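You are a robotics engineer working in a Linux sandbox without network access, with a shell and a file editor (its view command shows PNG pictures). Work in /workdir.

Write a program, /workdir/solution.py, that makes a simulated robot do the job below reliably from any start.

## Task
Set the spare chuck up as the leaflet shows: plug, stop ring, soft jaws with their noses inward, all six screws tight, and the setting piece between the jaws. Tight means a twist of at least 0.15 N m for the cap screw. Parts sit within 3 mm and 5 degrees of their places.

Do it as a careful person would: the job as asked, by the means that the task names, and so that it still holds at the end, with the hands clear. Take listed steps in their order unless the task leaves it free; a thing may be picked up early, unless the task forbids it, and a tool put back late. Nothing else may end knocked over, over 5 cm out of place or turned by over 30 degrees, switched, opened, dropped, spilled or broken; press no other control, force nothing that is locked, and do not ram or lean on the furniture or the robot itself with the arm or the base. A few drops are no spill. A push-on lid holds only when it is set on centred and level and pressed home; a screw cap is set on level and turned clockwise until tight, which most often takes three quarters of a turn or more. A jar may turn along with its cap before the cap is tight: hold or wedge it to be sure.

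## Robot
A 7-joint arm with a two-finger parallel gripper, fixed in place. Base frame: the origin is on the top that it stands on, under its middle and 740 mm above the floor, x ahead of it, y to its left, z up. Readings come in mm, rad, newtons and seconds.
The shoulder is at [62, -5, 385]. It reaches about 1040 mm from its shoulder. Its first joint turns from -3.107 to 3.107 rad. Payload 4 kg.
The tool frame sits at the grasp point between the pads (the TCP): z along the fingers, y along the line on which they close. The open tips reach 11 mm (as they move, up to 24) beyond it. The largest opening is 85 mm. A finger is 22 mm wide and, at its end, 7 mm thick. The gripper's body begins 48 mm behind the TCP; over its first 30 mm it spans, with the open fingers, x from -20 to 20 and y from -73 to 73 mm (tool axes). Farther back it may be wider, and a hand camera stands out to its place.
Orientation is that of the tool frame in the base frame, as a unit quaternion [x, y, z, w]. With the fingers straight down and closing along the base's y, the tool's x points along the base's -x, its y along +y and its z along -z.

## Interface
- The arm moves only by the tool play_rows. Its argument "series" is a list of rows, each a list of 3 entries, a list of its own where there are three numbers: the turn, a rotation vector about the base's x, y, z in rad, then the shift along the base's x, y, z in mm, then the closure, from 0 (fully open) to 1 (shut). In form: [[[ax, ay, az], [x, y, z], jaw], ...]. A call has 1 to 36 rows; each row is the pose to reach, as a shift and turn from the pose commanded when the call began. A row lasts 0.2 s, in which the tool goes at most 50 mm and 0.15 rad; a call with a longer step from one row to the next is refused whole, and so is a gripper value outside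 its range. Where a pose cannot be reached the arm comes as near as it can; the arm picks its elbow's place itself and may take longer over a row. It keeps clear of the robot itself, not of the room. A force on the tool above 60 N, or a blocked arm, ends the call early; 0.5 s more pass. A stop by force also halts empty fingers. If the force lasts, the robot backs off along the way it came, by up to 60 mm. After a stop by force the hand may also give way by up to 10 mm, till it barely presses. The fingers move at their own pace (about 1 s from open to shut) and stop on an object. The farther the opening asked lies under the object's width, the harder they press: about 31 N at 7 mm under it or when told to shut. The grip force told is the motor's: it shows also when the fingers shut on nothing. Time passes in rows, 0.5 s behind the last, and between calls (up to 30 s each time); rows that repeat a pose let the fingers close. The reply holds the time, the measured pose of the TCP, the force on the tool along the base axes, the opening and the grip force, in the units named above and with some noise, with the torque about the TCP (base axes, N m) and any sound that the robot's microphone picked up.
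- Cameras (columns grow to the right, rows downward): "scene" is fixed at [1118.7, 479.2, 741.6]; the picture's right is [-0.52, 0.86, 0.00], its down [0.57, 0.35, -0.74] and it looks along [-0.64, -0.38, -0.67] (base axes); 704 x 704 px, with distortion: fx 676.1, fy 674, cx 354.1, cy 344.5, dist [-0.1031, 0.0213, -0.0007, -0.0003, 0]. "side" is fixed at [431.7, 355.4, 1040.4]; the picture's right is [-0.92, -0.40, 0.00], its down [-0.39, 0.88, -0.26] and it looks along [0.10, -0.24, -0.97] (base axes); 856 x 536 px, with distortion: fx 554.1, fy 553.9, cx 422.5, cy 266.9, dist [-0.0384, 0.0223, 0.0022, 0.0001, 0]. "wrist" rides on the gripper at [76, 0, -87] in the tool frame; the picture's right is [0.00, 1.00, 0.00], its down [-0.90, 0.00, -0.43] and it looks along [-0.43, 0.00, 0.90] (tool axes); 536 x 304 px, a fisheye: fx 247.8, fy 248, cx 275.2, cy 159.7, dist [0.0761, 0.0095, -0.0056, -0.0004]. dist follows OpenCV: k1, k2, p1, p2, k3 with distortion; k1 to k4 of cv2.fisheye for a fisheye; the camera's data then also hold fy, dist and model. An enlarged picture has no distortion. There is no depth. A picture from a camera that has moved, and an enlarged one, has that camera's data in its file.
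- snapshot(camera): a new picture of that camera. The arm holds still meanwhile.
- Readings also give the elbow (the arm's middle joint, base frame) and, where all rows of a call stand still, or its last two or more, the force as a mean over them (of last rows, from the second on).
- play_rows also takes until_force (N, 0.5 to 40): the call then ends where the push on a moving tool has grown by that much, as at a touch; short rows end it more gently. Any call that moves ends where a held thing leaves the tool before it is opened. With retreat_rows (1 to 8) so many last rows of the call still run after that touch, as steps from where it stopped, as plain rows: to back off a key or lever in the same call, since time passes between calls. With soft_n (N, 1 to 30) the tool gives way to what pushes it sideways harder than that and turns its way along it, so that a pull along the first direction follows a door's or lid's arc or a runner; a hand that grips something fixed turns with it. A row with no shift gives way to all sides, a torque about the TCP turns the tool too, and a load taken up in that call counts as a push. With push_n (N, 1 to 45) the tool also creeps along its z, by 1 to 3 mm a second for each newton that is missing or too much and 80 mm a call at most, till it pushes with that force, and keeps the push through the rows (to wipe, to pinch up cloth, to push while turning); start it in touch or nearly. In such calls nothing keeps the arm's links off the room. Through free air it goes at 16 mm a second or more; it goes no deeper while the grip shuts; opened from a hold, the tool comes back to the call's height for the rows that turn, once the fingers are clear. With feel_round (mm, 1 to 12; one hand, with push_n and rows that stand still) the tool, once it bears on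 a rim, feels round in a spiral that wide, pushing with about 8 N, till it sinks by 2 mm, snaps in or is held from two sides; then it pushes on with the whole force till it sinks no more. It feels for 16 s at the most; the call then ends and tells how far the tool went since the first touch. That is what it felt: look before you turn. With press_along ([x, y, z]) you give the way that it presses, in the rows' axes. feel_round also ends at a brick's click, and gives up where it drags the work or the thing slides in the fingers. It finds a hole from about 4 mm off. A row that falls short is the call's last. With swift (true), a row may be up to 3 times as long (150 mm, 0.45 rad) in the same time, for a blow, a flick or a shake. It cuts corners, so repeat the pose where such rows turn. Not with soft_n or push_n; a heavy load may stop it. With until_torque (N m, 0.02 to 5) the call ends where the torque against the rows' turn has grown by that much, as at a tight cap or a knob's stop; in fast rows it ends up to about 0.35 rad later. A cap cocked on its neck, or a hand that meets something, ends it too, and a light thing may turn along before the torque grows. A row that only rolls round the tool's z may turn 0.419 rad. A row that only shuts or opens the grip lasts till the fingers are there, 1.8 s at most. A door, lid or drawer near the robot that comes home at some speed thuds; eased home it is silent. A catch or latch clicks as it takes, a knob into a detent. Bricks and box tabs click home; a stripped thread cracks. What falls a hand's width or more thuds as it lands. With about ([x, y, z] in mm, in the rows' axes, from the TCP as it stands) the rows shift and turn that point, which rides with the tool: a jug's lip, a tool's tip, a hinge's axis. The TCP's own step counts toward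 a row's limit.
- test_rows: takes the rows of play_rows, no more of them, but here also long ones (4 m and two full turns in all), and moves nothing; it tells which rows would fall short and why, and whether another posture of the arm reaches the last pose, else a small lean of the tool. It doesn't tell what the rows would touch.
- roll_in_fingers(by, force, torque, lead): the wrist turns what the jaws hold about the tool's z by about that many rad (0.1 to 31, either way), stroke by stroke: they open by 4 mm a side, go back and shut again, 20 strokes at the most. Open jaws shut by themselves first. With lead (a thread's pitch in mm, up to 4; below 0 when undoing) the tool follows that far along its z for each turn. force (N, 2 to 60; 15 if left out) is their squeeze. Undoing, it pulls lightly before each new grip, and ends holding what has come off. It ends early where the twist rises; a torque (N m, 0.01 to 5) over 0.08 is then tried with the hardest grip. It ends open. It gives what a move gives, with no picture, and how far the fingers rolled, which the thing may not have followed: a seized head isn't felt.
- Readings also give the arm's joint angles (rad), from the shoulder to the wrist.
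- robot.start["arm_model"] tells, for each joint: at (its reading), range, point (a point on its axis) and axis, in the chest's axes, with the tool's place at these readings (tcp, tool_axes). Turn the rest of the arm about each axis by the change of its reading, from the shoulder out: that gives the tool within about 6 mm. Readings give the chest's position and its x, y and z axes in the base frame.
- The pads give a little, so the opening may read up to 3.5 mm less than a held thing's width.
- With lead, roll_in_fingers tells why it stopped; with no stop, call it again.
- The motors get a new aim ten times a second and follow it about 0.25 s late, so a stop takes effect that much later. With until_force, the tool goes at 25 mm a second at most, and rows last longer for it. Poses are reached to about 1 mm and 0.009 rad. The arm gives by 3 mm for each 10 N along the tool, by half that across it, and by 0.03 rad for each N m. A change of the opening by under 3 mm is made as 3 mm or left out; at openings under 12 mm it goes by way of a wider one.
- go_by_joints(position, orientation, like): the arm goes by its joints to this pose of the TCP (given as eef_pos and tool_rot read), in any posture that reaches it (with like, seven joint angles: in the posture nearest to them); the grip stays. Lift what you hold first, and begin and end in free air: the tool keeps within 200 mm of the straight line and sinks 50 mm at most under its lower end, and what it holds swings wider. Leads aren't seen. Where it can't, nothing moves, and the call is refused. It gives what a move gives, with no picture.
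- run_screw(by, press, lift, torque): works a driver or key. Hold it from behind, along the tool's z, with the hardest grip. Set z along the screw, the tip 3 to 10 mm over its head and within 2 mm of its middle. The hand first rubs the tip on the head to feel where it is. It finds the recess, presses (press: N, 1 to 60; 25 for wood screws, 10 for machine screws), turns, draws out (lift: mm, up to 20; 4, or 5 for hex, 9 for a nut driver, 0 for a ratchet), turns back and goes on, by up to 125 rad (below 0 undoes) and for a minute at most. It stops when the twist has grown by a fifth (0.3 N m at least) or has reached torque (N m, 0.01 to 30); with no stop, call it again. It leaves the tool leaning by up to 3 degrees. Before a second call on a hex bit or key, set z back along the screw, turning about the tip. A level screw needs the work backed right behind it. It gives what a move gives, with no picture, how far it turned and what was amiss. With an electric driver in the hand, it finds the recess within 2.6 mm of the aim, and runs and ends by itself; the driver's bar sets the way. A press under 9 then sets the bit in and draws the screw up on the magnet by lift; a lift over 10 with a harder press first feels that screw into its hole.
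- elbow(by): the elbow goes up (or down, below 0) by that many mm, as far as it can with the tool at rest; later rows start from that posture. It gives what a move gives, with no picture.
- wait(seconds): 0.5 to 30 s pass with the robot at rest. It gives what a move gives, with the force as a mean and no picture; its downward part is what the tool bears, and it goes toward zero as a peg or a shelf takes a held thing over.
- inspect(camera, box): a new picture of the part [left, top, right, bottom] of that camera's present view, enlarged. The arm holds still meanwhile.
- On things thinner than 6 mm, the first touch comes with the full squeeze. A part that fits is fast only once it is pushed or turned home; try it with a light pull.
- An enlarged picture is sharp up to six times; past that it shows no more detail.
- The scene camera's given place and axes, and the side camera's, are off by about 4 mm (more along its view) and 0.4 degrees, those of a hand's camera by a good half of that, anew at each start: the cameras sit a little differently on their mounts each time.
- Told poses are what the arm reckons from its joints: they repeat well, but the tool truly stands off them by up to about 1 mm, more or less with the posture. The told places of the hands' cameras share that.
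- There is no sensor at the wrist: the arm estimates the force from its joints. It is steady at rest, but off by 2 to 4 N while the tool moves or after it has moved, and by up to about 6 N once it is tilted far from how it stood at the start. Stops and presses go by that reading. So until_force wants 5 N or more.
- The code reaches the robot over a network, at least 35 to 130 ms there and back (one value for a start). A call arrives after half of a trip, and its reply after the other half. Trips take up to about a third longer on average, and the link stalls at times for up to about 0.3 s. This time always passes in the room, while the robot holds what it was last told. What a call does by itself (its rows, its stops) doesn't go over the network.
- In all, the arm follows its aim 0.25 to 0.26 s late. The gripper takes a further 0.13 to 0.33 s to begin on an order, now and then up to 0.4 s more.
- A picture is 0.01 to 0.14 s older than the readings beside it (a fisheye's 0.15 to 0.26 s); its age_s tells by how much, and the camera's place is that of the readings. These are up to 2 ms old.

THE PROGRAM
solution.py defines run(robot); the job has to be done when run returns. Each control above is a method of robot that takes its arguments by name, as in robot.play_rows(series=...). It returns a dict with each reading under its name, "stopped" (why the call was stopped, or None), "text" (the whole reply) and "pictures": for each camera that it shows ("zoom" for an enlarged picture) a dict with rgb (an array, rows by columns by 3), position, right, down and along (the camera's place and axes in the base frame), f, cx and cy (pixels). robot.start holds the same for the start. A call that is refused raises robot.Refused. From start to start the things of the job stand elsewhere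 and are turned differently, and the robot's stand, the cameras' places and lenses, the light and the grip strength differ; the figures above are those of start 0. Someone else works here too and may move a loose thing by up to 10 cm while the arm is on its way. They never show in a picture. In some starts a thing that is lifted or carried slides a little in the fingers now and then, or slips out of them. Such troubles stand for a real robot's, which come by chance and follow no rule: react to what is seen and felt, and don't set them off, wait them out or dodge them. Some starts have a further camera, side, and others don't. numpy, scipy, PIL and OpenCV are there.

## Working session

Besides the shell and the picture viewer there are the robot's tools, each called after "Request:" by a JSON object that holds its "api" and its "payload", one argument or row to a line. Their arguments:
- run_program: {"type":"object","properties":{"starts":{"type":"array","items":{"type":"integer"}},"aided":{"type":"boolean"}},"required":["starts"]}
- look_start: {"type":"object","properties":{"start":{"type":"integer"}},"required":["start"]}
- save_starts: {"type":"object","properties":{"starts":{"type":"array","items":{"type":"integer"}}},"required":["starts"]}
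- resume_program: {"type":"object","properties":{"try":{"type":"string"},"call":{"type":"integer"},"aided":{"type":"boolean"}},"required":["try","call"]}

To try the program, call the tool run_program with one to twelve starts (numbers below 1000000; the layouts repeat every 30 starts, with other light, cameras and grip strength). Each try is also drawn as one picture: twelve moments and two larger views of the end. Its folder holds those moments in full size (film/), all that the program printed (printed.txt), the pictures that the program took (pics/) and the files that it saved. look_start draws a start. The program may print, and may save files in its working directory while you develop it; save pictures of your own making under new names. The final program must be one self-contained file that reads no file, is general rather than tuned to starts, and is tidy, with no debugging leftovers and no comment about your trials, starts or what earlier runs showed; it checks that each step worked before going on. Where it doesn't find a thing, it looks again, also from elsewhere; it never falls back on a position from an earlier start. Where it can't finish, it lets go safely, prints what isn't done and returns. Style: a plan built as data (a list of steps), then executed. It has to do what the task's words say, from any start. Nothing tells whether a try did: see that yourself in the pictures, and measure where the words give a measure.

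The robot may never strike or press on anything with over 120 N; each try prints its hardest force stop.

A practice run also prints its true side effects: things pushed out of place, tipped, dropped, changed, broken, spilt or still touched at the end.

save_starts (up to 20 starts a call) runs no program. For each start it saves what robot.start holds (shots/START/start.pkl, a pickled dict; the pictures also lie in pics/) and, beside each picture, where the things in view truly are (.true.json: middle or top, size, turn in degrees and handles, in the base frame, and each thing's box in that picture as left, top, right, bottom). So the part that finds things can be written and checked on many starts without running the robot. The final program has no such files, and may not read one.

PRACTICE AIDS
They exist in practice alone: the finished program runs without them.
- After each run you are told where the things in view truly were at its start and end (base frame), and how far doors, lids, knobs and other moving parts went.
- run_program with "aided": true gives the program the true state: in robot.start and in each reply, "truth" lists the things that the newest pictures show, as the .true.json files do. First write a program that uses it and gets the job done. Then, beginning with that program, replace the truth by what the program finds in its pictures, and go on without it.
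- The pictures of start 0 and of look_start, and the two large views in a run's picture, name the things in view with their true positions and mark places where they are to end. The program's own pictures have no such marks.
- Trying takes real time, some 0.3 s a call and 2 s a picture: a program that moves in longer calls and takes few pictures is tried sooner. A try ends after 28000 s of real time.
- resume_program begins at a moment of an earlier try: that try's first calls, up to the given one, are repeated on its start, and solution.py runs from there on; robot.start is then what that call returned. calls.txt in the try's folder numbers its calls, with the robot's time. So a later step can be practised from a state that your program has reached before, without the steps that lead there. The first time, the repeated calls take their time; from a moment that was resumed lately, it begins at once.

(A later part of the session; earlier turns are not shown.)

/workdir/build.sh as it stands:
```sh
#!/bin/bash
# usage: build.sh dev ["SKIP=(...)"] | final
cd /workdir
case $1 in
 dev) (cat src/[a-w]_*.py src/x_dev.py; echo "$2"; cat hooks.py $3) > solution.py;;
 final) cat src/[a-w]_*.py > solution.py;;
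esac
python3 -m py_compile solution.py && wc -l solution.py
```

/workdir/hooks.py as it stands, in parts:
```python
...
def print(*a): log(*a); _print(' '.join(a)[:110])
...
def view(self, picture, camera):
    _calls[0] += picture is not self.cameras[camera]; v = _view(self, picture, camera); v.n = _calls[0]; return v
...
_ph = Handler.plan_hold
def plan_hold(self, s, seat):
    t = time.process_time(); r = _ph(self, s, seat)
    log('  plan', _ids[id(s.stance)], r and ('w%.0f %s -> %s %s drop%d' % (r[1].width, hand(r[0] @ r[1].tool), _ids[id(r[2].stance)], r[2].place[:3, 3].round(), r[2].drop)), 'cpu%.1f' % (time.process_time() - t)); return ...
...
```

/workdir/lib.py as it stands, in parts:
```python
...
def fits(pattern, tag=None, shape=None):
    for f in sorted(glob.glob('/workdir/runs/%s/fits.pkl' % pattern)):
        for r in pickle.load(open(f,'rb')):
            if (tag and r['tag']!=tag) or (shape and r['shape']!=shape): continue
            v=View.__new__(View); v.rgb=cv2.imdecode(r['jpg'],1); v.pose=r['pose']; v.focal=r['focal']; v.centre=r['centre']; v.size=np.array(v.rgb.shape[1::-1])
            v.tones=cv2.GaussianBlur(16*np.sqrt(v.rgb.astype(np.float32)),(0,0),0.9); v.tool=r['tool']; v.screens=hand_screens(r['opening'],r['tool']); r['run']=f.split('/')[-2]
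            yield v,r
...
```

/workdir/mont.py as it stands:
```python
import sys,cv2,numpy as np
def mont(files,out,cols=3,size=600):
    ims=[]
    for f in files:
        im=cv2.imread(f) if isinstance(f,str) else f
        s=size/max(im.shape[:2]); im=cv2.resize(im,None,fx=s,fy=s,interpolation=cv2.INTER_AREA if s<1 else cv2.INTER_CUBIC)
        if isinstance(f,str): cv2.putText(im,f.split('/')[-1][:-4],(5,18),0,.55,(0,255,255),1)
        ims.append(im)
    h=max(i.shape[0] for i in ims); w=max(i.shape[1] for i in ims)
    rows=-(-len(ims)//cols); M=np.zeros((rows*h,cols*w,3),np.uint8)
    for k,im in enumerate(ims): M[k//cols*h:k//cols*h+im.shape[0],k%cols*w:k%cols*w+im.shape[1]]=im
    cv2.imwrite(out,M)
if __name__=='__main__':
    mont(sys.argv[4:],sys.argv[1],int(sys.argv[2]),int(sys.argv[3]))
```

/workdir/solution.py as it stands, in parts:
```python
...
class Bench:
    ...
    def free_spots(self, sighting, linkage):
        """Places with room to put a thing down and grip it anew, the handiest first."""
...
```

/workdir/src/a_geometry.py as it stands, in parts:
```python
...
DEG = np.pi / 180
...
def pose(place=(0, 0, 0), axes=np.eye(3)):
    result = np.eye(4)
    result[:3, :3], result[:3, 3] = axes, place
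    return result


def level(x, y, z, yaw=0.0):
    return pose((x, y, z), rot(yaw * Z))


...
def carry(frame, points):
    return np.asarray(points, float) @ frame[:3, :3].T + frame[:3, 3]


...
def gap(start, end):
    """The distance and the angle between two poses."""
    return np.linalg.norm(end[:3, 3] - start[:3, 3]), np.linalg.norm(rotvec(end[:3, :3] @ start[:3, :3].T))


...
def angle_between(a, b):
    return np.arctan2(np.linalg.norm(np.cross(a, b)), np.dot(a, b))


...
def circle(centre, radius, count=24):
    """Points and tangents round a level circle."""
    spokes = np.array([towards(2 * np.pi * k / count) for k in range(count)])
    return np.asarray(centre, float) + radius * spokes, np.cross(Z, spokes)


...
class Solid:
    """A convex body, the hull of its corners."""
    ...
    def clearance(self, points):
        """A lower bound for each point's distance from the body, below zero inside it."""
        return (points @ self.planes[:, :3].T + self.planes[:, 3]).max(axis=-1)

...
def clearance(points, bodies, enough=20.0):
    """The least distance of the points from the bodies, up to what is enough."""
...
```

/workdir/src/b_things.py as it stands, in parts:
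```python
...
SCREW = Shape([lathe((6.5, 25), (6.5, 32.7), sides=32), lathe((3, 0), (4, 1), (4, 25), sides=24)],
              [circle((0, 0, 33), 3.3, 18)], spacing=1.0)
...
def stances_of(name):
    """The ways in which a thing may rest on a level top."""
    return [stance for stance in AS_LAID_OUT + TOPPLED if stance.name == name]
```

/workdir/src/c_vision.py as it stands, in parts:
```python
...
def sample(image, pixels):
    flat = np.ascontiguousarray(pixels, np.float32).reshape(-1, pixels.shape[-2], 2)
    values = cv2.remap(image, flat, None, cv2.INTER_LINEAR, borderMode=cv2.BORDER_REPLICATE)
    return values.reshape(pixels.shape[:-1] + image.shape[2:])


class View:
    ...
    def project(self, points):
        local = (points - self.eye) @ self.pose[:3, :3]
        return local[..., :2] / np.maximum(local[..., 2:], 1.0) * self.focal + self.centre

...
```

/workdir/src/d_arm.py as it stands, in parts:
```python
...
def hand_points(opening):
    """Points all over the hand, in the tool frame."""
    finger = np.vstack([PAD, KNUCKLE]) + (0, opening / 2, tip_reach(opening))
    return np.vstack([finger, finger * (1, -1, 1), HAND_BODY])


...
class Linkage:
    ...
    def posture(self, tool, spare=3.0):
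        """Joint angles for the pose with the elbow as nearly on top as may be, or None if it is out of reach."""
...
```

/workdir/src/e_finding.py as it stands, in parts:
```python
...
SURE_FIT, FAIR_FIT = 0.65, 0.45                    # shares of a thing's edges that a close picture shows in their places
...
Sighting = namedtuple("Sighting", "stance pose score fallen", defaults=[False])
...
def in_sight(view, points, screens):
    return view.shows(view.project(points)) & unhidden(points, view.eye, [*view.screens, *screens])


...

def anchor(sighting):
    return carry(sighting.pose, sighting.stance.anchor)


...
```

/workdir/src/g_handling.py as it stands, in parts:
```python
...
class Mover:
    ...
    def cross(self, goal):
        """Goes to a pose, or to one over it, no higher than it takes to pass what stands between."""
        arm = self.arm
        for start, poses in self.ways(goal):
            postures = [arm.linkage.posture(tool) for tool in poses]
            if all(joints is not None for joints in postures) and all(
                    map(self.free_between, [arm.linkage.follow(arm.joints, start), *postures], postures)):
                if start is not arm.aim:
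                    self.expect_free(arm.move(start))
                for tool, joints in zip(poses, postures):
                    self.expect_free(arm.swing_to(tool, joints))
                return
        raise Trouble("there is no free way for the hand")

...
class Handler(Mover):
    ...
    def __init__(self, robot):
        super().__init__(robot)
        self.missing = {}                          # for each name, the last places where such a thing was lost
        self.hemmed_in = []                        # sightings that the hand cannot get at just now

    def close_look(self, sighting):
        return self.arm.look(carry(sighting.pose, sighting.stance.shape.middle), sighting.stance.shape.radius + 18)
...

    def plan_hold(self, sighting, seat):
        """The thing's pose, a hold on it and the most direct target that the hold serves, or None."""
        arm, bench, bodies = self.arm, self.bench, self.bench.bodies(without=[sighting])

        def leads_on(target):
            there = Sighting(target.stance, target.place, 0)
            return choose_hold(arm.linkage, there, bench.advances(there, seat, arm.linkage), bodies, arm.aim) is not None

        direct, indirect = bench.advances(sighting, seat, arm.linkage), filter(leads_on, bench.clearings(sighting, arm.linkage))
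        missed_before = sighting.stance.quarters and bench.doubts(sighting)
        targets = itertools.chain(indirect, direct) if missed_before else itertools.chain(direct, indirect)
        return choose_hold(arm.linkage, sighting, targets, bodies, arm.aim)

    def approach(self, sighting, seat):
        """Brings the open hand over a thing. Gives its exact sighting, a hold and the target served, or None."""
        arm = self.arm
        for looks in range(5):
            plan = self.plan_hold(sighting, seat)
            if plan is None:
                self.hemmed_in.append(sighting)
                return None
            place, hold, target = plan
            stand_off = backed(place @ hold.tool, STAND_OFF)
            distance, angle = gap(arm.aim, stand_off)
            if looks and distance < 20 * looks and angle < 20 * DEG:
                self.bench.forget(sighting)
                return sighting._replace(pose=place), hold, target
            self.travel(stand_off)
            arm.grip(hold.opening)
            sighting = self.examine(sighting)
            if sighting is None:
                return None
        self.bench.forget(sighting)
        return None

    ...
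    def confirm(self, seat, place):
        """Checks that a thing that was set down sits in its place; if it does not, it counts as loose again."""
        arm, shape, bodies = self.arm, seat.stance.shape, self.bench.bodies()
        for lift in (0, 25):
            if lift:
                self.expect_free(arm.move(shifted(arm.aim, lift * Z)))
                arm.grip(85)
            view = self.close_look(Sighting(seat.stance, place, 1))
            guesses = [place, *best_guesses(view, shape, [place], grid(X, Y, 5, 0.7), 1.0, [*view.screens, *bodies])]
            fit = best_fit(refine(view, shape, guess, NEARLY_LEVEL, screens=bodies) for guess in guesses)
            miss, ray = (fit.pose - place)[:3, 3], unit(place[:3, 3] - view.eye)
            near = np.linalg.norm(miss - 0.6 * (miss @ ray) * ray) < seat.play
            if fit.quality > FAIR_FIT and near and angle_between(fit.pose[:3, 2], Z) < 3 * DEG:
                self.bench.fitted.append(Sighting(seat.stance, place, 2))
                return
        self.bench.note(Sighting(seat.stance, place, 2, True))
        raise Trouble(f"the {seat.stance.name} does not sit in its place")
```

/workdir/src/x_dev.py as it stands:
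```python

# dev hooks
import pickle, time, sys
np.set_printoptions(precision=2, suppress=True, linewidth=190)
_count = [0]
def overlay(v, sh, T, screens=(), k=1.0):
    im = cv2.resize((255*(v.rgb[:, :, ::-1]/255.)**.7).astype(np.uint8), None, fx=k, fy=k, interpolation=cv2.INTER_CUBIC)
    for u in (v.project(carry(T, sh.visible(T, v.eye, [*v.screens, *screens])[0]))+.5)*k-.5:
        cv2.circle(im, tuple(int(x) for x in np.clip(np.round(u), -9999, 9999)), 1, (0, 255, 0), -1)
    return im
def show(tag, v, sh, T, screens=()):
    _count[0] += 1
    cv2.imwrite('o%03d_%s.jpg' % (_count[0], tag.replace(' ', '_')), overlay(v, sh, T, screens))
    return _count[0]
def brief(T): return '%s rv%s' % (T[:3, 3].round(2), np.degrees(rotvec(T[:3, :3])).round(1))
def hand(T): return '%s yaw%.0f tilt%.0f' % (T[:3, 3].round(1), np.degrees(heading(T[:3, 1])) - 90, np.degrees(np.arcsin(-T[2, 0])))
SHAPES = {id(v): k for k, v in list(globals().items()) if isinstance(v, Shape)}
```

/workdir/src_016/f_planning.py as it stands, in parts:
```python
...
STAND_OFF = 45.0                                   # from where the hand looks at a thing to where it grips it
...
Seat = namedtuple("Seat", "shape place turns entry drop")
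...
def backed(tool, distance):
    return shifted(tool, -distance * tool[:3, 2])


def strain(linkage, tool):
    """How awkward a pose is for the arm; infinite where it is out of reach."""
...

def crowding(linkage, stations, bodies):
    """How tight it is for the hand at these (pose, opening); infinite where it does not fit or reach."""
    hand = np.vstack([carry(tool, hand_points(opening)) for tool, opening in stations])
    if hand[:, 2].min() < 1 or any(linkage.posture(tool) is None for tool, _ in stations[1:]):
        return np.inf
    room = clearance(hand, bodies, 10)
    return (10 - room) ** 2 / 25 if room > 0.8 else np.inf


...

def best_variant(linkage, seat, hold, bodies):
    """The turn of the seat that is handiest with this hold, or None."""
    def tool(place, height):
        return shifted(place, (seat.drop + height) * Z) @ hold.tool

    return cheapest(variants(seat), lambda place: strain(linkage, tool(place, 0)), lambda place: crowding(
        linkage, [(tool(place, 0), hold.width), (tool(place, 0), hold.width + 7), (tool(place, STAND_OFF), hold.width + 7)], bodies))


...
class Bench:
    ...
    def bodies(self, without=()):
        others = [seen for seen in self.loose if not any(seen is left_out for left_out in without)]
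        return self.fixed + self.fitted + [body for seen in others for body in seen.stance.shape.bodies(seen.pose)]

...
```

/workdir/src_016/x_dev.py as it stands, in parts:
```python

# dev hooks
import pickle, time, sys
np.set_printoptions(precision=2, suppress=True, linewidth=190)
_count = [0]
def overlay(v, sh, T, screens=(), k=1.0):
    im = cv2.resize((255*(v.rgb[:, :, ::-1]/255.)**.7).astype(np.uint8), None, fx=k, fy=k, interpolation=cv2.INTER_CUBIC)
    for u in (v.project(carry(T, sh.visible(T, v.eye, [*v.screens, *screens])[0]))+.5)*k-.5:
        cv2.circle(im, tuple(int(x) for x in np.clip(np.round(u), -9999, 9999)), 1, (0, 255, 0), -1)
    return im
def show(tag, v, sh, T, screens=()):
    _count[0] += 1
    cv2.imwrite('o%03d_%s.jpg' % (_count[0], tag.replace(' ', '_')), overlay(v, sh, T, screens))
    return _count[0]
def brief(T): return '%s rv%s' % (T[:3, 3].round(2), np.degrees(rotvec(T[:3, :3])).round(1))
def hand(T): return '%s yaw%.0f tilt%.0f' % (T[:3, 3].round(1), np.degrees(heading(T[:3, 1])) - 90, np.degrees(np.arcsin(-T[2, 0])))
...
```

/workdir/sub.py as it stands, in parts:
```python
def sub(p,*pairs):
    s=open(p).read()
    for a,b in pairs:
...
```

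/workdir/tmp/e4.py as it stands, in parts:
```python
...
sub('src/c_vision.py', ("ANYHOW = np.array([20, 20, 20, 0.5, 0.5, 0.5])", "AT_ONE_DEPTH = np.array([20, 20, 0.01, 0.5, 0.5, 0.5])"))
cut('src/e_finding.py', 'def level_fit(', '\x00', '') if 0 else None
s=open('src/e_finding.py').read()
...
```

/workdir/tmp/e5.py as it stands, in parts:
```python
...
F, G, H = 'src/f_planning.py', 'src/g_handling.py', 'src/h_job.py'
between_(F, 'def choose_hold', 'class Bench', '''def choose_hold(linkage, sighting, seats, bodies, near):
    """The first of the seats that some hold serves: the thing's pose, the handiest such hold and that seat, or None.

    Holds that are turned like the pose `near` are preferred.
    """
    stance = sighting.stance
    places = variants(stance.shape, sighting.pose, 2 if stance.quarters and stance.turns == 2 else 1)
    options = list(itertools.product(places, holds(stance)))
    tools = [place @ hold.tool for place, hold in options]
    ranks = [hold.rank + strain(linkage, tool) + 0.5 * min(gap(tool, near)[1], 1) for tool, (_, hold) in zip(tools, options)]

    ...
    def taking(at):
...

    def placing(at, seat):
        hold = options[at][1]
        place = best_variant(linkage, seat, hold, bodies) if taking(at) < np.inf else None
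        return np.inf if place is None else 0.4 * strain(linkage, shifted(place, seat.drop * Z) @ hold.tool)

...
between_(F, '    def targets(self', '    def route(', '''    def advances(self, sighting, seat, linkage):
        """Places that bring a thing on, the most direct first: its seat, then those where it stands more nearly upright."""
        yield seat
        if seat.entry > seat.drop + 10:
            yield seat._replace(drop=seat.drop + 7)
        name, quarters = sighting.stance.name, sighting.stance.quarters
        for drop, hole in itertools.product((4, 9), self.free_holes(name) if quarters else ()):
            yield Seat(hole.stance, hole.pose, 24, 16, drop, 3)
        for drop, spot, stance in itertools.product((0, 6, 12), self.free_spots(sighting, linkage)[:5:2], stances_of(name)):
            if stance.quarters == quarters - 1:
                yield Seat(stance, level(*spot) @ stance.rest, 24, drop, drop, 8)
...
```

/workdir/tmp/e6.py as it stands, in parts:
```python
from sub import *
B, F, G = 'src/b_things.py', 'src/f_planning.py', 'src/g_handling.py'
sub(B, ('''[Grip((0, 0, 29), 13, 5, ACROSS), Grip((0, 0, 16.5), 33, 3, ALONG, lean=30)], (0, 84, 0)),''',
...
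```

```bash
cd /workdir && cat sub.py && cat > tmp/e30.py <<'EOF'
from sub import sub
sub('src/f_planning.py',
('''def crowding(linkage, stations, bodies):
    """How tight it is for the hand at these (pose, opening); infinite where it does not fit or reach."""
    hand = np.vstack([carry(tool, hand_points(opening)) for tool, opening in stations])
    if hand[:, 2].min() < 1 or any(linkage.posture(tool) is None for tool, _ in stations[1:]):
        return np.inf
    room = clearance(hand, bodies, 10)
    return (10 - room) ** 2 / 25 if room > 0.8 else np.inf
''','''def crowding(linkage, stations, bodies, least=0.8):
    """How tight it is for the hand at these (pose, opening); infinite where it has less than the least room or does not reach."""
    hand = np.vstack([carry(tool, hand_points(opening)) for tool, opening in stations])
    room = clearance(hand, bodies, 10)
    if min(room, hand[:, 2].min()) < least or any(linkage.posture(tool) is None for tool, _ in stations[1:]):
        return np.inf
    return (10 - room) ** 2 / 25
'''),
('''def best_variant(linkage, seat, hold, bodies):
    """The turn of the seat that is handiest with this hold, or None."""''',
'''def best_variant(linkage, seat, hold, bodies, least=-0.5):
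    """The turn of the seat that is handiest with this hold and leaves the hand the least room, or None."""'''),
('''(tool(place, STAND_OFF), hold.width + 7)], bodies))''','''(tool(place, STAND_OFF), hold.width + 7)], bodies, least))'''),
('''def choose_hold(linkage, sighting, seats, bodies, near):
    """The first of the seats that some hold serves: the thing's pose, the handiest such hold and that seat, or None.

    Holds that are turned like the pose `near` are preferred.
    """
    stance = sighting.stance
''','''def choose_hold(linkage, sighting, seats, bodies, near, failed=()):
    """The first of the seats that some hold serves: the thing's pose, the handiest such hold and that seat, or None.

    Holds that are turned like the pose `near` are preferred, and those like the `failed` poses are shunned.
    """
    def reluctance(tool):
        failures = sum(distance < 30 and angle < 20 * DEG for distance, angle in (gap(tool, other) for other in failed))
        return 0.5 * min(gap(tool, near)[1], 1) + (0, 3, 10, np.inf)[min(failures, 3)]

    stance = sighting.stance
'''),
('''strain(linkage, tool) + 0.5 * min(gap(tool, near)[1], 1) for''','''strain(linkage, tool) + reluctance(tool) for'''),
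('''place = best_variant(linkage, seat, hold, bodies) if taking(at)''','''place = best_variant(linkage, seat, hold, bodies, 0.8) if taking(at)'''),
('''        """Places that bring a thing on, the most direct first: its seat, then those where it stands more nearly upright."""
        yield seat
        if seat.entry > seat.drop + 10:
            yield seat._replace(drop=seat.drop + 7)
        name, quarters = sighting.stance.name, sighting.stance.quarters
        for drop, spot, stance in itertools.product((0, 6, 12), self.free_spots(sighting, linkage)[:5:2], stances_of(name)):
            if stance.quarters == quarters - 1:
                yield Seat(stance, level(*spot) @ stance.rest, 24, drop, drop, 8)
''','''        """Places that bring a thing on: free spots where it stands a quarter turn more upright, or else its seat."""
        stances = [stance for stance in stances_of(sighting.stance.name) if stance.quarters == sighting.stance.quarters - 1]
        if not stances:
            return [seat, seat._replace(drop=seat.drop + 7)] if seat.entry > seat.drop + 10 else [seat]
        return [Seat(stance, level(*spot) @ stance.rest, 24, drop, drop, 8)
                for drop, spot, stance in itertools.product((0, 6, 12), self.free_spots(sighting, linkage)[:5:2], stances)]
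'''))
sub('src/g_handling.py',
('''        self.hemmed_in = []                        # sightings that the hand cannot get at just now
''','''        self.hemmed_in = []                        # sightings that the hand cannot get at just now
        self.tried = []                            # poses for a grip that were aimed at since the last thing was fitted
'''),
('''    def plan_hold(self, sighting, seat):''','''    def plan_hold(self, sighting, seat, failed):'''),
('''        return choose_hold(arm.linkage, sighting, targets, bodies, arm.aim)
''','''        return choose_hold(arm.linkage, sighting, targets, bodies, arm.aim, failed)
'''),
('''        arm = self.arm
        for looks in range(5):
            plan = self.plan_hold(sighting, seat)
''','''        arm, failed = self.arm, self.tried
        for looks in range(5):
            plan = self.plan_hold(sighting, seat, failed)
'''),
('''            stand_off = backed(place @ hold.tool, STAND_OFF)
            distance''','''            stand_off, self.tried = backed(place @ hold.tool, STAND_OFF), [*failed, place @ hold.tool]
            distance'''),
('''            if fit.quality > FAIR_FIT and near and angle_between(fit.pose[:3, 2], Z) < 3 * DEG:
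                self.bench.fitted.append(Sighting(seat.stance, place, 2))
                return
''','''            upright = angle_between(fit.pose[:3, 2], Z) < 3 * DEG and not (shape is SCREW and shank_shows(view, place, bodies))
            if fit.quality > FAIR_FIT and near and upright:
                self.bench.fitted.append(Sighting(seat.stance, place, 2))
                self.tried = []
                return
'''))
sub('src/e_finding.py',
('''def anchor(sighting):''','''def shank_shows(view, place, screens):
    """Whether something dark lies across the bright jaw round the head of a screw that should stand in it."""
    points = carry(place, circle(30 * Z, 11, 36)[0])
    points = points[in_sight(view, points, [*SCREW.bodies(place), *screens])]
    if len(points) < 12:
        return False
    tones = np.sort(sample(view.tones, view.project(points)).mean(axis=-1).ravel())
    return tones[1] < 0.47 * np.median(tones)


def anchor(sighting):'''))
sub('hooks.py',('def plan_hold(self, s, seat):','def plan_hold(self, s, seat, failed):'),('r = _ph(self, s, seat)','r = _ph(self, s, seat, failed)'))
EOF
PYTHONPATH=$PYTHONPATH:/workdir python3 tmp/e30.py && ./build.sh dev && cat lib.py && ls runs | tail -30
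```

```text
def sub(p,*pairs):
    s=open(p).read()
    for a,b in pairs:
        assert s.count(a)>=1,(p,a)
        s=s.replace(a,b)
    open(p,'w').write(s)
def cut(p,start,end,new):
    s=open(p).read(); a=s.index(start); b=s.index(end,a) if end else len(s)
    open(p,'w').write(s[:a]+new+s[b:])
2042 solution.py
import pickle,glob,json,sys
sys.path.insert(0,"/workdir")
exec(''.join(open(f).read() for f in sorted(glob.glob('/workdir/src/[a-w]_*.py'))+['/workdir/src/x_dev.py']))
from mont import mont
STARTS=list(range(18))+[48]+list(range(19,30))
def load(s):
    st=pickle.load(open(f'/workdir/shots/{s}/start.pkl','rb')); T={}
    for f in glob.glob(f'/workdir/shots/{s}/pics/*.true.json'):
        for t in json.load(open(f))['things']: T[(t['name'],tuple(t['centre']))]=t
    return st,list(T.values())
def fits(pattern, tag=None, shape=None):
    for f in sorted(glob.glob('/workdir/runs/%s/fits.pkl' % pattern)):
        for r in pickle.load(open(f,'rb')):
            if (tag and r['tag']!=tag) or (shape and r['shape']!=shape): continue
            v=View.__new__(View); v.rgb=cv2.imdecode(r['jpg'],1); v.pose=r['pose']; v.focal=r['focal']; v.centre=r['centre']; v.size=np.array(v.rgb.shape[1::-1])
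            v.tones=cv2.GaussianBlur(16*np.sqrt(v.rgb.astype(np.float32)),(0,0),0.9); v.tool=r['tool']; v.screens=hand_screens(r['opening'],r['tool']); r['run']=f.split('/')[-2]
            yield v,r
_named = {k: v for k, v in list(globals().items()) if isinstance(v, (Shape, Stance))}
_named.update({'TOPPLED%d' % i: s for i, s in enumerate(TOPPLED)})
_ids = {id(v): k for k, v in _named.items()}
def state(run, n=None):
    class U(pickle.Unpickler):
        def persistent_load(self, k): return None if k == 'robot' else globals()[k[6:]] if k.startswith('class ') else _named[k]
    f = sorted(glob.glob('/workdir/runs/%s/state*.pkl' % run))[-1] if n is None else '/workdir/runs/%s/state%03d.pkl' % (run, n)
    return U(open(f, 'rb')).load()[1]
018_start1
018_start11
018_start12
018_start2
018_start3
018_start6
018_start8
018_start9
019_start0
019_start1
019_start10
019_start2
019_start29
019_start3
019_start4
019_start7
020_start1
020_start17
020_start2
020_start20
020_start24
020_start29
020_start3
020_start8
021_start2
021_start20
021_start24
021_start48
021_start5
021_start8
```

```bash
cd /workdir && cat > tmp/shank.py <<'EOF'
exec(open('/workdir/lib.py').read())
out=[]
for pat in ('018_*','019_*','020_*','021_*'):
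    for v,r in fits(pat,'confirm','SCREW'):
        bodies=[Solid(b) for b in r.get('bodies',[])]
        place=r['guess']
        points = carry(place, circle(30 * Z, 11, 36)[0])
        points = points[in_sight(v, points, [*SCREW.bodies(place), *bodies])]
        tones = np.sort(sample(v.tones, v.project(points)).mean(axis=-1).ravel()) if len(points)>2 else np.array([1,1])
        out.append((round(float(tones[1]/np.median(tones)),2),r['run'],r['n'],len(points),round(r['fit'][1],2),bool(shank_shows(v,place,bodies))))
out.sort()
print(len(out)); print(*out[:14],sep='\n'); print(min(o[3] for o in out))
EOF
python3 tmp/shank.py
```

```text
137
(0.28, '021_start20', 733, 36, np.float64(0.62), True)
(0.34, '020_start2', 156, 36, np.float64(0.48), True)
(0.6, '019_start2', 216, 36, np.float64(0.69), False)
(0.6, '020_start1', 393, 36, np.float64(0.76), False)
(0.69, '019_start0', 211, 36, np.float64(0.75), False)
(0.7, '021_start48', 247, 36, np.float64(0.82), False)
(0.71, '019_start10', 358, 36, np.float64(0.85), False)
(0.74, '018_start8', 154, 36, np.float64(0.73), False)
(0.74, '019_start0', 228, 36, np.float64(0.81), False)
(0.74, '019_start0', 293, 36, np.float64(0.78), False)
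(0.74, '019_start10', 341, 36, np.float64(0.88), False)
(0.74, '019_start2', 289, 36, np.float64(0.77), False)
(0.74, '021_start2', 285, 36, np.float64(0.75), False)
(0.75, '018_start12', 199, 36, np.float64(0.88), False)
36
```

```bash
cd /workdir && tail -qn1 runs/018_*/log.txt runs/021_*/log.txt; ./build.sh dev
```

```text
wall 8.516319751739502 cpu 7.416021568
wall 1160.694723367691 cpu 33.411271366
wall 865.3880131244659 cpu 29.977307478
wall 853.9508054256439 cpu 31.212032733
wall 208.83320951461792 cpu 23.438054901
wall 370.9355561733246 cpu 41.967537623
wall 979.1933746337891 cpu 47.668333564
wall 902.0353746414185 cpu 33.940185763
wall 669.0972266197205 cpu 125.526168094
wall 1270.9307718276978 cpu 358.488413014
wall 611.4577054977417 cpu 82.483618204
wall 813.8775959014893 cpu 143.053489061
wall 395.15815019607544 cpu 37.01855155
wall 525.4828708171844 cpu 66.898699542
2042 solution.py
```

Request:
{"api": "run_program", "payload": {
  "starts": [0,1,3,6,8,13]
}}

```text
start 0: the program ran to its end; ended at 1289 s after 518 calls; force stops 0; side effects: none; picture: runs/022_start0/film.png
truly, at the start (base frame, mm): bore plug middle [823.0, 75.0, 15.0], turned 31.0 degrees; stop ring middle [865.0, -51.0, 8.0], turned -35.0 degrees; setting piece middle [207.0, 50.0, 20.0], turned -21.0 degrees; soft jaw middle [718.0, 111.0, 14.0], turned -165.0 degrees; soft jaw middle [754.0, 25.0, 14.0], turned 96.0 degrees; soft jaw middle [708.0, -164.0, 14.0], turned 11.0 degrees; cap screw middle [337.0, 133.0, 23.0], turned 0.0 degrees; cap screw middle [305.0, 133.0, 23.0], turned 0.0 degrees; cap screw middle [273.0, 133.0, 23.0], turned 0.0 degrees; cap screw middle [337.0, 97.0, 23.0], turned 0.0 degrees; cap screw middle [305.0, 97.0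, 23.0], turned 0.0 degrees; cap screw middle [273.0, 97.0, 23.0], turned 0.0 degrees; t-handle hex key middle [320.0, -50.0, 64.0], turned 180.0 degrees
truly, at the end (base frame, mm): bore plug middle [520.0, -10.0, 69.0], turned 37.0 degrees; stop ring middle [520.0, -10.0, 78.0], turned 153.0 degrees; setting piece middle [520.0, -10.0, 106.0], turned -6.0 degrees; soft jaw middle [570.0, 19.0, 93.0], turned 30.0 degrees; soft jaw middle [520.0, -68.0, 93.0], turned -90.0 degrees; soft jaw middle [470.0, 19.0, 93.0], turned 150.0 degrees; cap screw middle [520.0, -84.0, 89.0], turned 178.0 degrees; cap screw middle [456.0, 27.0, 89.0], turned -172.0 degrees; cap screw middle [584.0, 27.0, 89.0], turned -169.0 degrees; cap screw middle [520.0, -56.0, 89.0], turned -172.0 degrees; cap screw middle [480.0, 13.0, 89.0], turned -172.0 degrees; cap screw middle [560.0, 13.0, 89.0], turned 168.0 degrees; t-handle hex key middle [319.0, -50.0, 64.0], turned -180.0 degrees; leaflet middle [410.0, -316.0, 133.0], turned -176.0 degrees
Trying to put the plug in the bore: the fingers did not get hold of the plug.
The chuck is set up.

start 1: the program ran to its end; ended at 1783 s after 844 calls; force stops 0; side effects: none; picture: runs/022_start1/film.png
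truly, at the start (base frame, mm): bore plug middle [873.0, 65.0, 15.0], turned -63.0 degrees; stop ring middle [784.0, -107.0, 8.0], turned -15.0 degrees; setting piece middle [206.0, -95.0, 20.0], turned -38.0 degrees; soft jaw middle [719.0, 101.0, 14.0], turned 28.0 degrees; soft jaw middle [676.0, 10.0, 14.0], turned 166.0 degrees; soft jaw middle [702.0, -116.0, 14.0], turned -5.0 degrees; cap screw middle [337.0, 133.0, 23.0], turned 0.0 degrees; cap screw middle [305.0, 133.0, 23.0], turned 0.0 degrees; cap screw middle [273.0, 133.0, 23.0], turned 0.0 degrees; cap screw middle [337.0, 97.0, 23.0], turned 0.0 degrees; cap screw middle [305.0, 97.0, 23.0], turned 0.0 degrees; cap screw middle [273.0, 97.0, 23.0], turned 0.0 degrees; leaflet middle [562.0, -273.0, 133.0], turned -175.0 degrees; t-handle hex key middle [320.0, -50.0, 64.0], turned 180.0 degrees; jaw blank carton middle [60.0, -355.0, 42.0], turned 175.0 degrees
truly, at the end (base frame, mm): bore plug middle [520.0, -10.0, 69.0], turned 26.0 degrees; stop ring middle [520.0, -10.0, 78.0], turned -40.0 degrees; setting piece middle [206.0, -95.0, 20.0], turned -38.0 degrees; soft jaw middle [570.0, 19.0, 93.0], turned 30.0 degrees; soft jaw middle [469.0, 19.0, 93.0], turned 150.0 degrees; soft jaw middle [520.0, -68.0, 93.0], turned -90.0 degrees; cap screw middle [520.0, -84.0, 95.0], turned -20.0 degrees; cap screw middle [456.0, 27.0, 89.0], turned -174.0 degrees; cap screw middle [584.0, 27.0, 89.0], turned -170.0 degrees; cap screw middle [520.0, -56.0, 95.0], turned -20.0 degrees; cap screw middle [480.0, 13.0, 89.0], turned -172.0 degrees; cap screw middle [560.0, 13.0, 89.0], turned 173.0 degrees; t-handle hex key middle [740.0, -9.0, 9.0], turned 104.0 degrees; leaflet middle [562.0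, -273.0, 133.0], turned -175.0 degrees
Trying to put the plug in the bore: the plug slipped out of the fingers.
Trying to put the plug in the bore: the plug slipped out of the fingers.
Trying to set soft jaw 1, nose inward: the soft jaw slipped out of the fingers.
Trying to set soft jaw 2, nose inward: the soft jaw slipped out of the fingers.
Trying to tighten screw 5: the key slipped out of the fingers.
Trying to tighten screw 5: there is no free way for the hand.
Trying to tighten screw 5: there is no free way for the hand.
Trying to tighten screw 5: there is no free way for the hand.
Trying to tighten screw 5: there is no free way for the hand.
Trying to tighten screw 5: there is no free way for the hand.
Trying to tighten screw 5: there is no free way for the hand.
Trying to tighten screw 5: there is no free way for the hand.
Trying to tighten screw 5: there is no free way for the hand.
Trying to tighten screw 5: there is no free way for the hand.
Not done: tighten screw 5; tighten screw 6; put the key back in its stand; put the setting piece between the j

start 3: the program ran to its end; ended at 1462 s after 594 calls; force stops 0; side effects: none; picture: runs/022_start3/film.png
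truly, at the start (base frame, mm): bore plug middle [208.0, -250.0, 15.0], turned 175.0 degrees; stop ring middle [175.0, -19.0, 8.0], turned 30.0 degrees; setting piece middle [840.0, -76.0, 20.0], turned 154.0 degrees; soft jaw middle [283.0, -213.0, 14.0], turned 179.0 degrees; soft jaw middle [366.0, -248.0, 14.0], turned 18.0 degrees; soft jaw middle [322.0, 7.0, 14.0], turned -150.0 degrees; cap screw middle [663.0, -233.0, 23.0], turned 180.0 degrees; cap screw middle [695.0, -233.0, 23.0], turned 180.0 degrees; cap screw middle [727.0, -233.0, 23.0], turned 180.0 degrees; cap screw middle [663.0, -197.0, 23.0], turned 180.0 degrees; cap screw middle [695.0, -197.0, 23.0], turned 180.0 degrees; cap screw middle [727.0, -197.0, 23.0], turned 180.0 degrees
truly, at the end (base frame, mm): bore plug middle [480.0, -90.0, 69.0], turned -168.0 degrees; stop ring middle [480.0, -90.0, 78.0], turned 6.0 degrees; setting piece middle [480.0, -91.0, 106.0], turned -69.0 degrees; soft jaw middle [480.0, -32.0, 93.0], turned 90.0 degrees; soft jaw middle [530.0, -119.0, 93.0], turned -30.0 degrees; soft jaw middle [430.0, -119.0, 93.0], turned -150.0 degrees; cap screw middle [520.0, -113.0, 89.0], turned 6.0 degrees; cap screw middle [480.0, -44.0, 89.0], turned 27.0 degrees; cap screw middle [440.0, -113.0, 89.0], turned 7.0 degrees; cap screw middle [544.0, -127.0, 89.0], turned 9.0 degrees; cap screw middle [480.0, -16.0, 89.0], turned 9.0 degrees; cap screw middle [416.0, -127.0, 89.0], turned 21.0 degrees; t-handle hex key middle [680.0, -51.0, 64.0], turned 180.0 degrees; leaflet middle [518.0, 160.0, 133.0], turned -4.0 degrees
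Trying to put the plug in the bore: the plug slipped out of the fingers.
Trying to set soft jaw 3, nose inward: the soft jaw slipped out of the fingers.
Trying to tighten screw 3: the key slipped out of the fingers.
The chuck is set up.

start 6: the program ran to its end; ended at 1785 s after 786 calls; force stops 0; side effects: none; picture: runs/022_start6/film.png
truly, at the start (base frame, mm): bore plug middle [866.0, 82.0, 15.0], turned -11.0 degrees; stop ring middle [836.0, -82.0, 8.0], turned 117.0 degrees; setting piece middle [163.0, -102.0, 20.0], turned -23.0 degrees; soft jaw middle [586.0, 170.0, 14.0], turned -11.0 degrees; soft jaw middle [736.0, 106.0, 14.0], turned -180.0 degrees; soft jaw middle [739.0, -24.0, 14.0], turned 30.0 degrees; cap screw middle [337.0, 133.0, 23.0], turned 0.0 degrees; cap screw middle [305.0, 133.0, 23.0], turned 0.0 degrees; cap screw middle [273.0, 133.0, 23.0], turned 0.0 degrees; cap screw middle [337.0, 97.0, 23.0], turned 0.0 degrees; cap screw middle [305.0, 97.0, 23.0], turned 0.0 degrees; cap screw middle [273.0, 97.0, 23.0], turned 0.0 degrees; t-handle hex key middle [320.0, -50.0, 64.0], turned 180.0 degrees
truly, at the end (base frame, mm): bore plug middle [520.0, -10.0, 69.0], turned 143.0 degrees; stop ring middle [520.0, -10.0, 78.0], turned 95.0 degrees; setting piece middle [521.0, -10.0, 106.0], turned 143.0 degrees; soft jaw middle [470.0, 19.0, 93.0], turned 150.0 degrees; soft jaw middle [570.0, 19.0, 93.0], turned 30.0 degrees; soft jaw middle [520.0, -68.0, 93.0], turned -90.0 degrees; cap screw middle [520.0, -56.0, 89.0], turned 178.0 degrees; cap screw middle [456.0, 27.0, 89.0], turned -167.0 degrees; cap screw middle [584.0, 27.0, 89.0], turned -166.0 degrees; cap screw middle [520.0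, -84.0, 89.0], turned 164.0 degrees; cap screw middle [480.0, 13.0, 89.0], turned -163.0 degrees; cap screw middle [560.0, 13.0, 89.0], turned 164.0 degrees; t-handle hex key middle [321.0, -50.0, 64.0], turned 1.0 degrees; leaflet middle [443.0, -256.0, 133.0], turned 167.0 degrees
Trying to put in screw 5: the screw slipped out of the fingers.
Trying to tighten screw 5: the key slipped out of the fingers.
Trying to put the setting piece between the jaws: the setting piece slipped out of the fingers.
The chuck is set up.

start 8: the program ran to its end; ended at 1343 s after 560 calls; force stops 0; side effects: none; picture: runs/022_start8/film.png
truly, at the start (base frame, mm): bore plug middle [856.0, 107.0, 15.0], turned 5.0 degrees; stop ring middle [826.0, -80.0, 8.0], turned 25.0 degrees; setting piece middle [164.0, 54.0, 20.0], turned 1.0 degrees; soft jaw middle [611.0, 130.0, 14.0], turned -20.0 degrees; soft jaw middle [742.0, 71.0, 14.0], turned -166.0 degrees; soft jaw middle [695.0, -87.0, 14.0], turned -40.0 degrees; cap screw middle [426.0, 173.0, 5.0], turned 19.0 degrees; cap screw middle [305.0, 133.0, 23.0], turned 0.0 degrees; cap screw middle [273.0, 133.0, 23.0], turned 0.0 degrees; cap screw middle [337.0, 97.0, 23.0], turned 0.0 degrees; cap screw middle [305.0, 97.0, 23.0], turned 0.0 degrees; cap screw middle [273.0, 97.0, 23.0], turned 0.0 degrees
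truly, at the end (base frame, mm): bore plug middle [520.0, -10.0, 69.0], turned -7.0 degrees; stop ring middle [520.0, -10.0, 78.0], turned -4.0 degrees; setting piece middle [520.0, -10.0, 106.0], turned 1.0 degrees; soft jaw middle [520.0, -68.0, 93.0], turned -90.0 degrees; soft jaw middle [570.0, 19.0, 93.0], turned 30.0 degrees; soft jaw middle [469.0, 19.0, 93.0], turned 150.0 degrees; cap screw middle [520.0, -84.0, 89.0], turned 102.0 degrees; cap screw middle [456.0, 27.0, 89.0], turned -169.0 degrees; cap screw middle [584.0, 27.0, 89.0], turned -170.0 degrees; cap screw middle [520.0, -56.0, 89.0], turned -161.0 degrees; cap screw middle [480.0, 13.0, 89.0], turned -171.0 degrees; cap screw middle [560.0, 13.0, 89.0], turned 176.0 degrees; t-handle hex key middle [320.0, -50.0, 64.0], turned -180.0 degrees; leaflet middle [539.0, -321.0, 133.0], turned -178.0 degrees
The chuck is set up.

start 13: the program ran to its end; ended at 1547 s after 663 calls; force stops 0; side effects: none; picture: runs/022_start13/film.png
truly, at the start (base frame, mm): bore plug middle [780.0, 173.0, 15.0], turned -9.0 degrees; stop ring middle [840.0, -46.0, 8.0], turned 3.0 degrees; setting piece middle [231.0, -28.0, 20.0], turned 10.0 degrees; soft jaw middle [587.0, 161.0, 14.0], turned 64.0 degrees; soft jaw middle [683.0, 80.0, 14.0], turned -25.0 degrees; soft jaw middle [723.0, -24.0, 14.0], turned 137.0 degrees; cap screw middle [337.0, 133.0, 23.0], turned 0.0 degrees; cap screw middle [305.0, 133.0, 23.0], turned 0.0 degrees; cap screw middle [273.0, 133.0, 23.0], turned 0.0 degrees; cap screw middle [337.0, 97.0, 23.0], turned 0.0 degrees; cap screw middle [305.0, 97.0, 23.0], turned 0.0 degrees; cap screw middle [273.0, 97.0, 23.0], turned 0.0 degrees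; t-handle hex key middle [320.0, -50.0, 64.0], turned 180.0 degrees
truly, at the end (base frame, mm): bore plug middle [520.0, -10.0, 69.0], turned -17.0 degrees; stop ring middle [520.0, -10.0, 78.0], turned -24.0 degrees; setting piece middle [520.0, -10.0, 106.0], turned -43.0 degrees; soft jaw middle [470.0, 19.0, 93.0], turned 150.0 degrees; soft jaw middle [520.0, -68.0, 93.0], turned -90.0 degrees; soft jaw middle [570.0, 19.0, 93.0], turned 30.0 degrees; cap screw middle [520.0, -84.0, 89.0], turned -180.0 degrees; cap screw middle [456.0, 27.0, 89.0], turned -144.0 degrees; cap screw middle [584.0, 27.0, 89.0], turned -155.0 degrees; cap screw middle [520.0, -56.0, 89.0], turned -154.0 degrees; cap screw middle [480.0, 13.0, 89.0], turned -164.0 degrees; cap screw middle [560.0, 13.0, 89.0], turned 179.0 degrees; t-handle hex key middle [320.0, -51.0, 64.0], turned 0.0 degrees; leaflet middle [529.0, -264.0, 133.0], turned 170.0 degrees
Trying to set soft jaw 2, nose inward: the soft jaw slipped out of the fingers.
Trying to put in screw 2: the screw slipped out of the fingers.
The chuck is set up.
```

```bash
cd /workdir; tail -qn1 runs/022_*/log.txt; cat keylog.py; grep -n "==\|Trying" runs/022_start1/log.txt | head -60
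```

```text
wall 1767.6829204559326 cpu 34.542251459
wall 2571.581036090851 cpu 117.07844394
wall 2208.252997636795 cpu 48.177778335
wall 2162.997791290283 cpu 69.508981672
wall 2692.287522792816 cpu 161.732853906
wall 1892.393880367279 cpu 43.693568601
import sys,re
def show(run):
    out=[];on=False
    for l in open('/workdir/runs/%s/log.txt'%run):
        if l.startswith('== take the key'): on=True
        if l.startswith('== put the setting'): break
        if not on: continue
        if l.startswith('=='): out.append('\n'+re.sub(r'\s+\(call (\d+), t (\d+).*\n',r' #\1 t\2:',l[3:]))
        elif l.startswith('Trying'): out.append('!!'+l.split(':')[1].strip())
        elif l.startswith('  tap'): out.append(l.split()[-1])
        elif l.startswith('  touch_off'): out.append('T(%s)'%l.split()[-1])
        elif 'sight_key' in l or 'examine' in l or 'confirm' in l: m=re.search(r'o\d+ (\w+) \w+ (q\S+) .* d(\[.*?\]) dr(\[.*?\])',l); out.append('%s %s %s%s'%(m[1][:3],m[2],re.sub(r'\s+',' ',m[3]),re.sub(r'\s+',' ',m[4])))
        elif re.search(r' play30 ',l): m=re.search(r'Mz(\S+) w(\S+)',l); out.append('S'+('!%s'%m[1] if 'stopped' in l else ''))
        elif re.search(r' play1 .* w2[0-4]\.',l): out.append('open')
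    print(run,' '.join(out))
for r in sys.argv[1:]: show(r)
1:== find and measure the chuck  (call 0, t 0, wall 0)
16:== find the parts  (call 12, t 24, wall 23)
26:== put the plug in the bore  (call 20, t 33, wall 42)
40:Trying to put the plug in the bore: the plug slipped out of the fingers.
41:== put the plug in the bore  (call 31, t 74, wall 68)
59:Trying to put the plug in the bore: the plug slipped out of the fingers.
60:== put the plug in the bore  (call 43, t 102, wall 89)
87:== put the stop ring on the plug  (call 64, t 137, wall 120)
108:== set soft jaw 1, nose inward  (call 82, t 164, wall 142)
120:Trying to set soft jaw 1, nose inward: the soft jaw slipped out of the fingers.
121:== set soft jaw 1, nose inward  (call 91, t 178, wall 151)
186:== set soft jaw 2, nose inward  (call 144, t 276, wall 247)
201:Trying to set soft jaw 2, nose inward: the soft jaw slipped out of the fingers.
202:== set soft jaw 2, nose inward  (call 156, t 294, wall 264)
271:== set soft jaw 3, nose inward  (call 211, t 410, wall 415)
292:== put in screw 1  (call 229, t 442, wall 463)
314:== put in screw 2  (call 248, t 470, wall 506)
334:== put in screw 3  (call 265, t 496, wall 544)
354:== put in screw 4  (call 282, t 520, wall 582)
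374:== put in screw 5  (call 299, t 544, wall 618)
394:== put in screw 6  (call 316, t 566, wall 656)
415:== take the key  (call 334, t 591, wall 698)
431:== tighten screw 1  (call 347, t 618, wall 736)
490:== tighten screw 2  (call 392, t 760, wall 972)
610:== tighten screw 3  (call 481, t 985, wall 1326)
788:== tighten screw 4  (call 612, t 1281, wall 1765)
1033:== tighten screw 5  (call 785, t 1629, wall 2356)
1047:Trying to tighten screw 5: the key slipped out of the fingers.
1048:== tighten screw 5  (call 796, t 1651, wall 2381)
1099:Trying to tighten screw 5: there is no free way for the hand.
1100:== tighten screw 5  (call 835, t 1736, wall 2495)
1101:Trying to tighten screw 5: there is no free way for the hand.
1102:== tighten screw 5  (call 835, t 1736, wall 2499)
1103:Trying to tighten screw 5: there is no free way for the hand.
1104:== tighten screw 5  (call 835, t 1736, wall 2502)
1105:Trying to tighten screw 5: there is no free way for the hand.
1106:== tighten screw 5  (call 835, t 1736, wall 2506)
1107:Trying to tighten screw 5: there is no free way for the hand.
1108:== tighten screw 5  (call 835, t 1736, wall 2509)
1109:Trying to tighten screw 5: there is no free way for the hand.
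1110:== tighten screw 5  (call 835, t 1736, wall 2512)
1111:Trying to tighten screw 5: there is no free way for the hand.
1112:== tighten screw 5  (call 835, t 1736, wall 2516)
1113:Trying to tighten screw 5: there is no free way for the hand.
1114:== tighten screw 5  (call 835, t 1736, wall 2519)
1115:Trying to tighten screw 5: there is no free way for the hand.
```

```bash
cd /workdir && python3 ep.py 022_start0 'put the plug' 0 40 2>&1 | cut -c1-230 | grep -v "peaks\|level_fit" | head -40; cat ep.py
```

```text
== put the plug in the bore (call 20, t 34, wall 45)
plan PLUG_UP w16 [822.7 76.6 43.6] yaw-181 tilt-12 -> PLUG_UP [520. -10. 54.] drop0 cpu0.5
o010 examine PLUG q0.79 at [823.06 74.4 0.]
plan PLUG_UP w16 [818.9 74.2 43.6] yaw-177 tilt-12 -> PLUG_UP [520. -10. 54.] drop0 cpu0.3
Trying to put the plug in the bore: the fingers did not get hold of the plug.
== put the plug in the bore (call 28, t 56, wall 57)
o013 leaning_fit PLUG q0.34 at [732.69 108.34 54.71] TOPPLED7<-TOPPLED7 0.70 cpu1.0
plan PLUG_UP w16 [829.3 10. 43.6] yaw-179 tilt-12 -> PLUG_UP [520. -10. 54.] drop0 cpu0.3
o015 examine PLUG q0.77 at [832.75 10.26 0.]
plan PLUG_UP w16 [828.6 10.7 43.6] yaw-187 tilt-12 -> PLUG_UP [520. -10. 54.] drop0 cpu0.3
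o017 check_hold PLUG q0.84 at [519.27 -9.8 82.62]
#49 play8 [515.5 -10.6 97.6] yaw-180 tilt-12 F[-0.7, -0.2, -2.3] w15.5 stopped in row 8: the force on the tool
o018 confirm PLUG q0.81 at [520.18 -10.73 54.66] gap 0.8
(20 lines)
import sys,re
# ep.py run 'step text' [first] [count] : condensed log
run,what=sys.argv[1:3]; first=int(sys.argv[3]) if len(sys.argv)>3 else 0; n=int(sys.argv[4]) if len(sys.argv)>4 else 40
out=[];on=False
for l in open('/workdir/runs/%s/log.txt'%run):
    l=re.sub(r'\s+',' ',l).strip().replace('[ ','[').replace(' ]',']')
    if l.startswith('=='): on=what in l
    if not on: continue
    if l.startswith('#'):
        if 'stopped' in l or 'left the' in l or 'blocked' in l or 'dev drop' in l: out.append(re.sub(r' e\[.*?\]| Mz\S+| q3,7\[.*?\]| t\d+\.\d','',l)[:110])
        continue
    if l.startswith('peaks'):
        out.append(re.sub(r"[\[\]',]|\.(?=[ \]])| cpu\S+",'',l)[:90]); continue
    l=re.sub(r' rv\[.*?\]| dr\[.*?\]| d\[.*?\]|(?<=\d\.\d)\d(?=[ \]])(?![^\[]*\[)' if 0 else r' rv\[.*?\]| dr\[.*?\]| d\[.*?\]','',l)
    out.append(l[:150])
print('\n'.join(out[first:first+n])); print('(%d lines)'%len(out))
```

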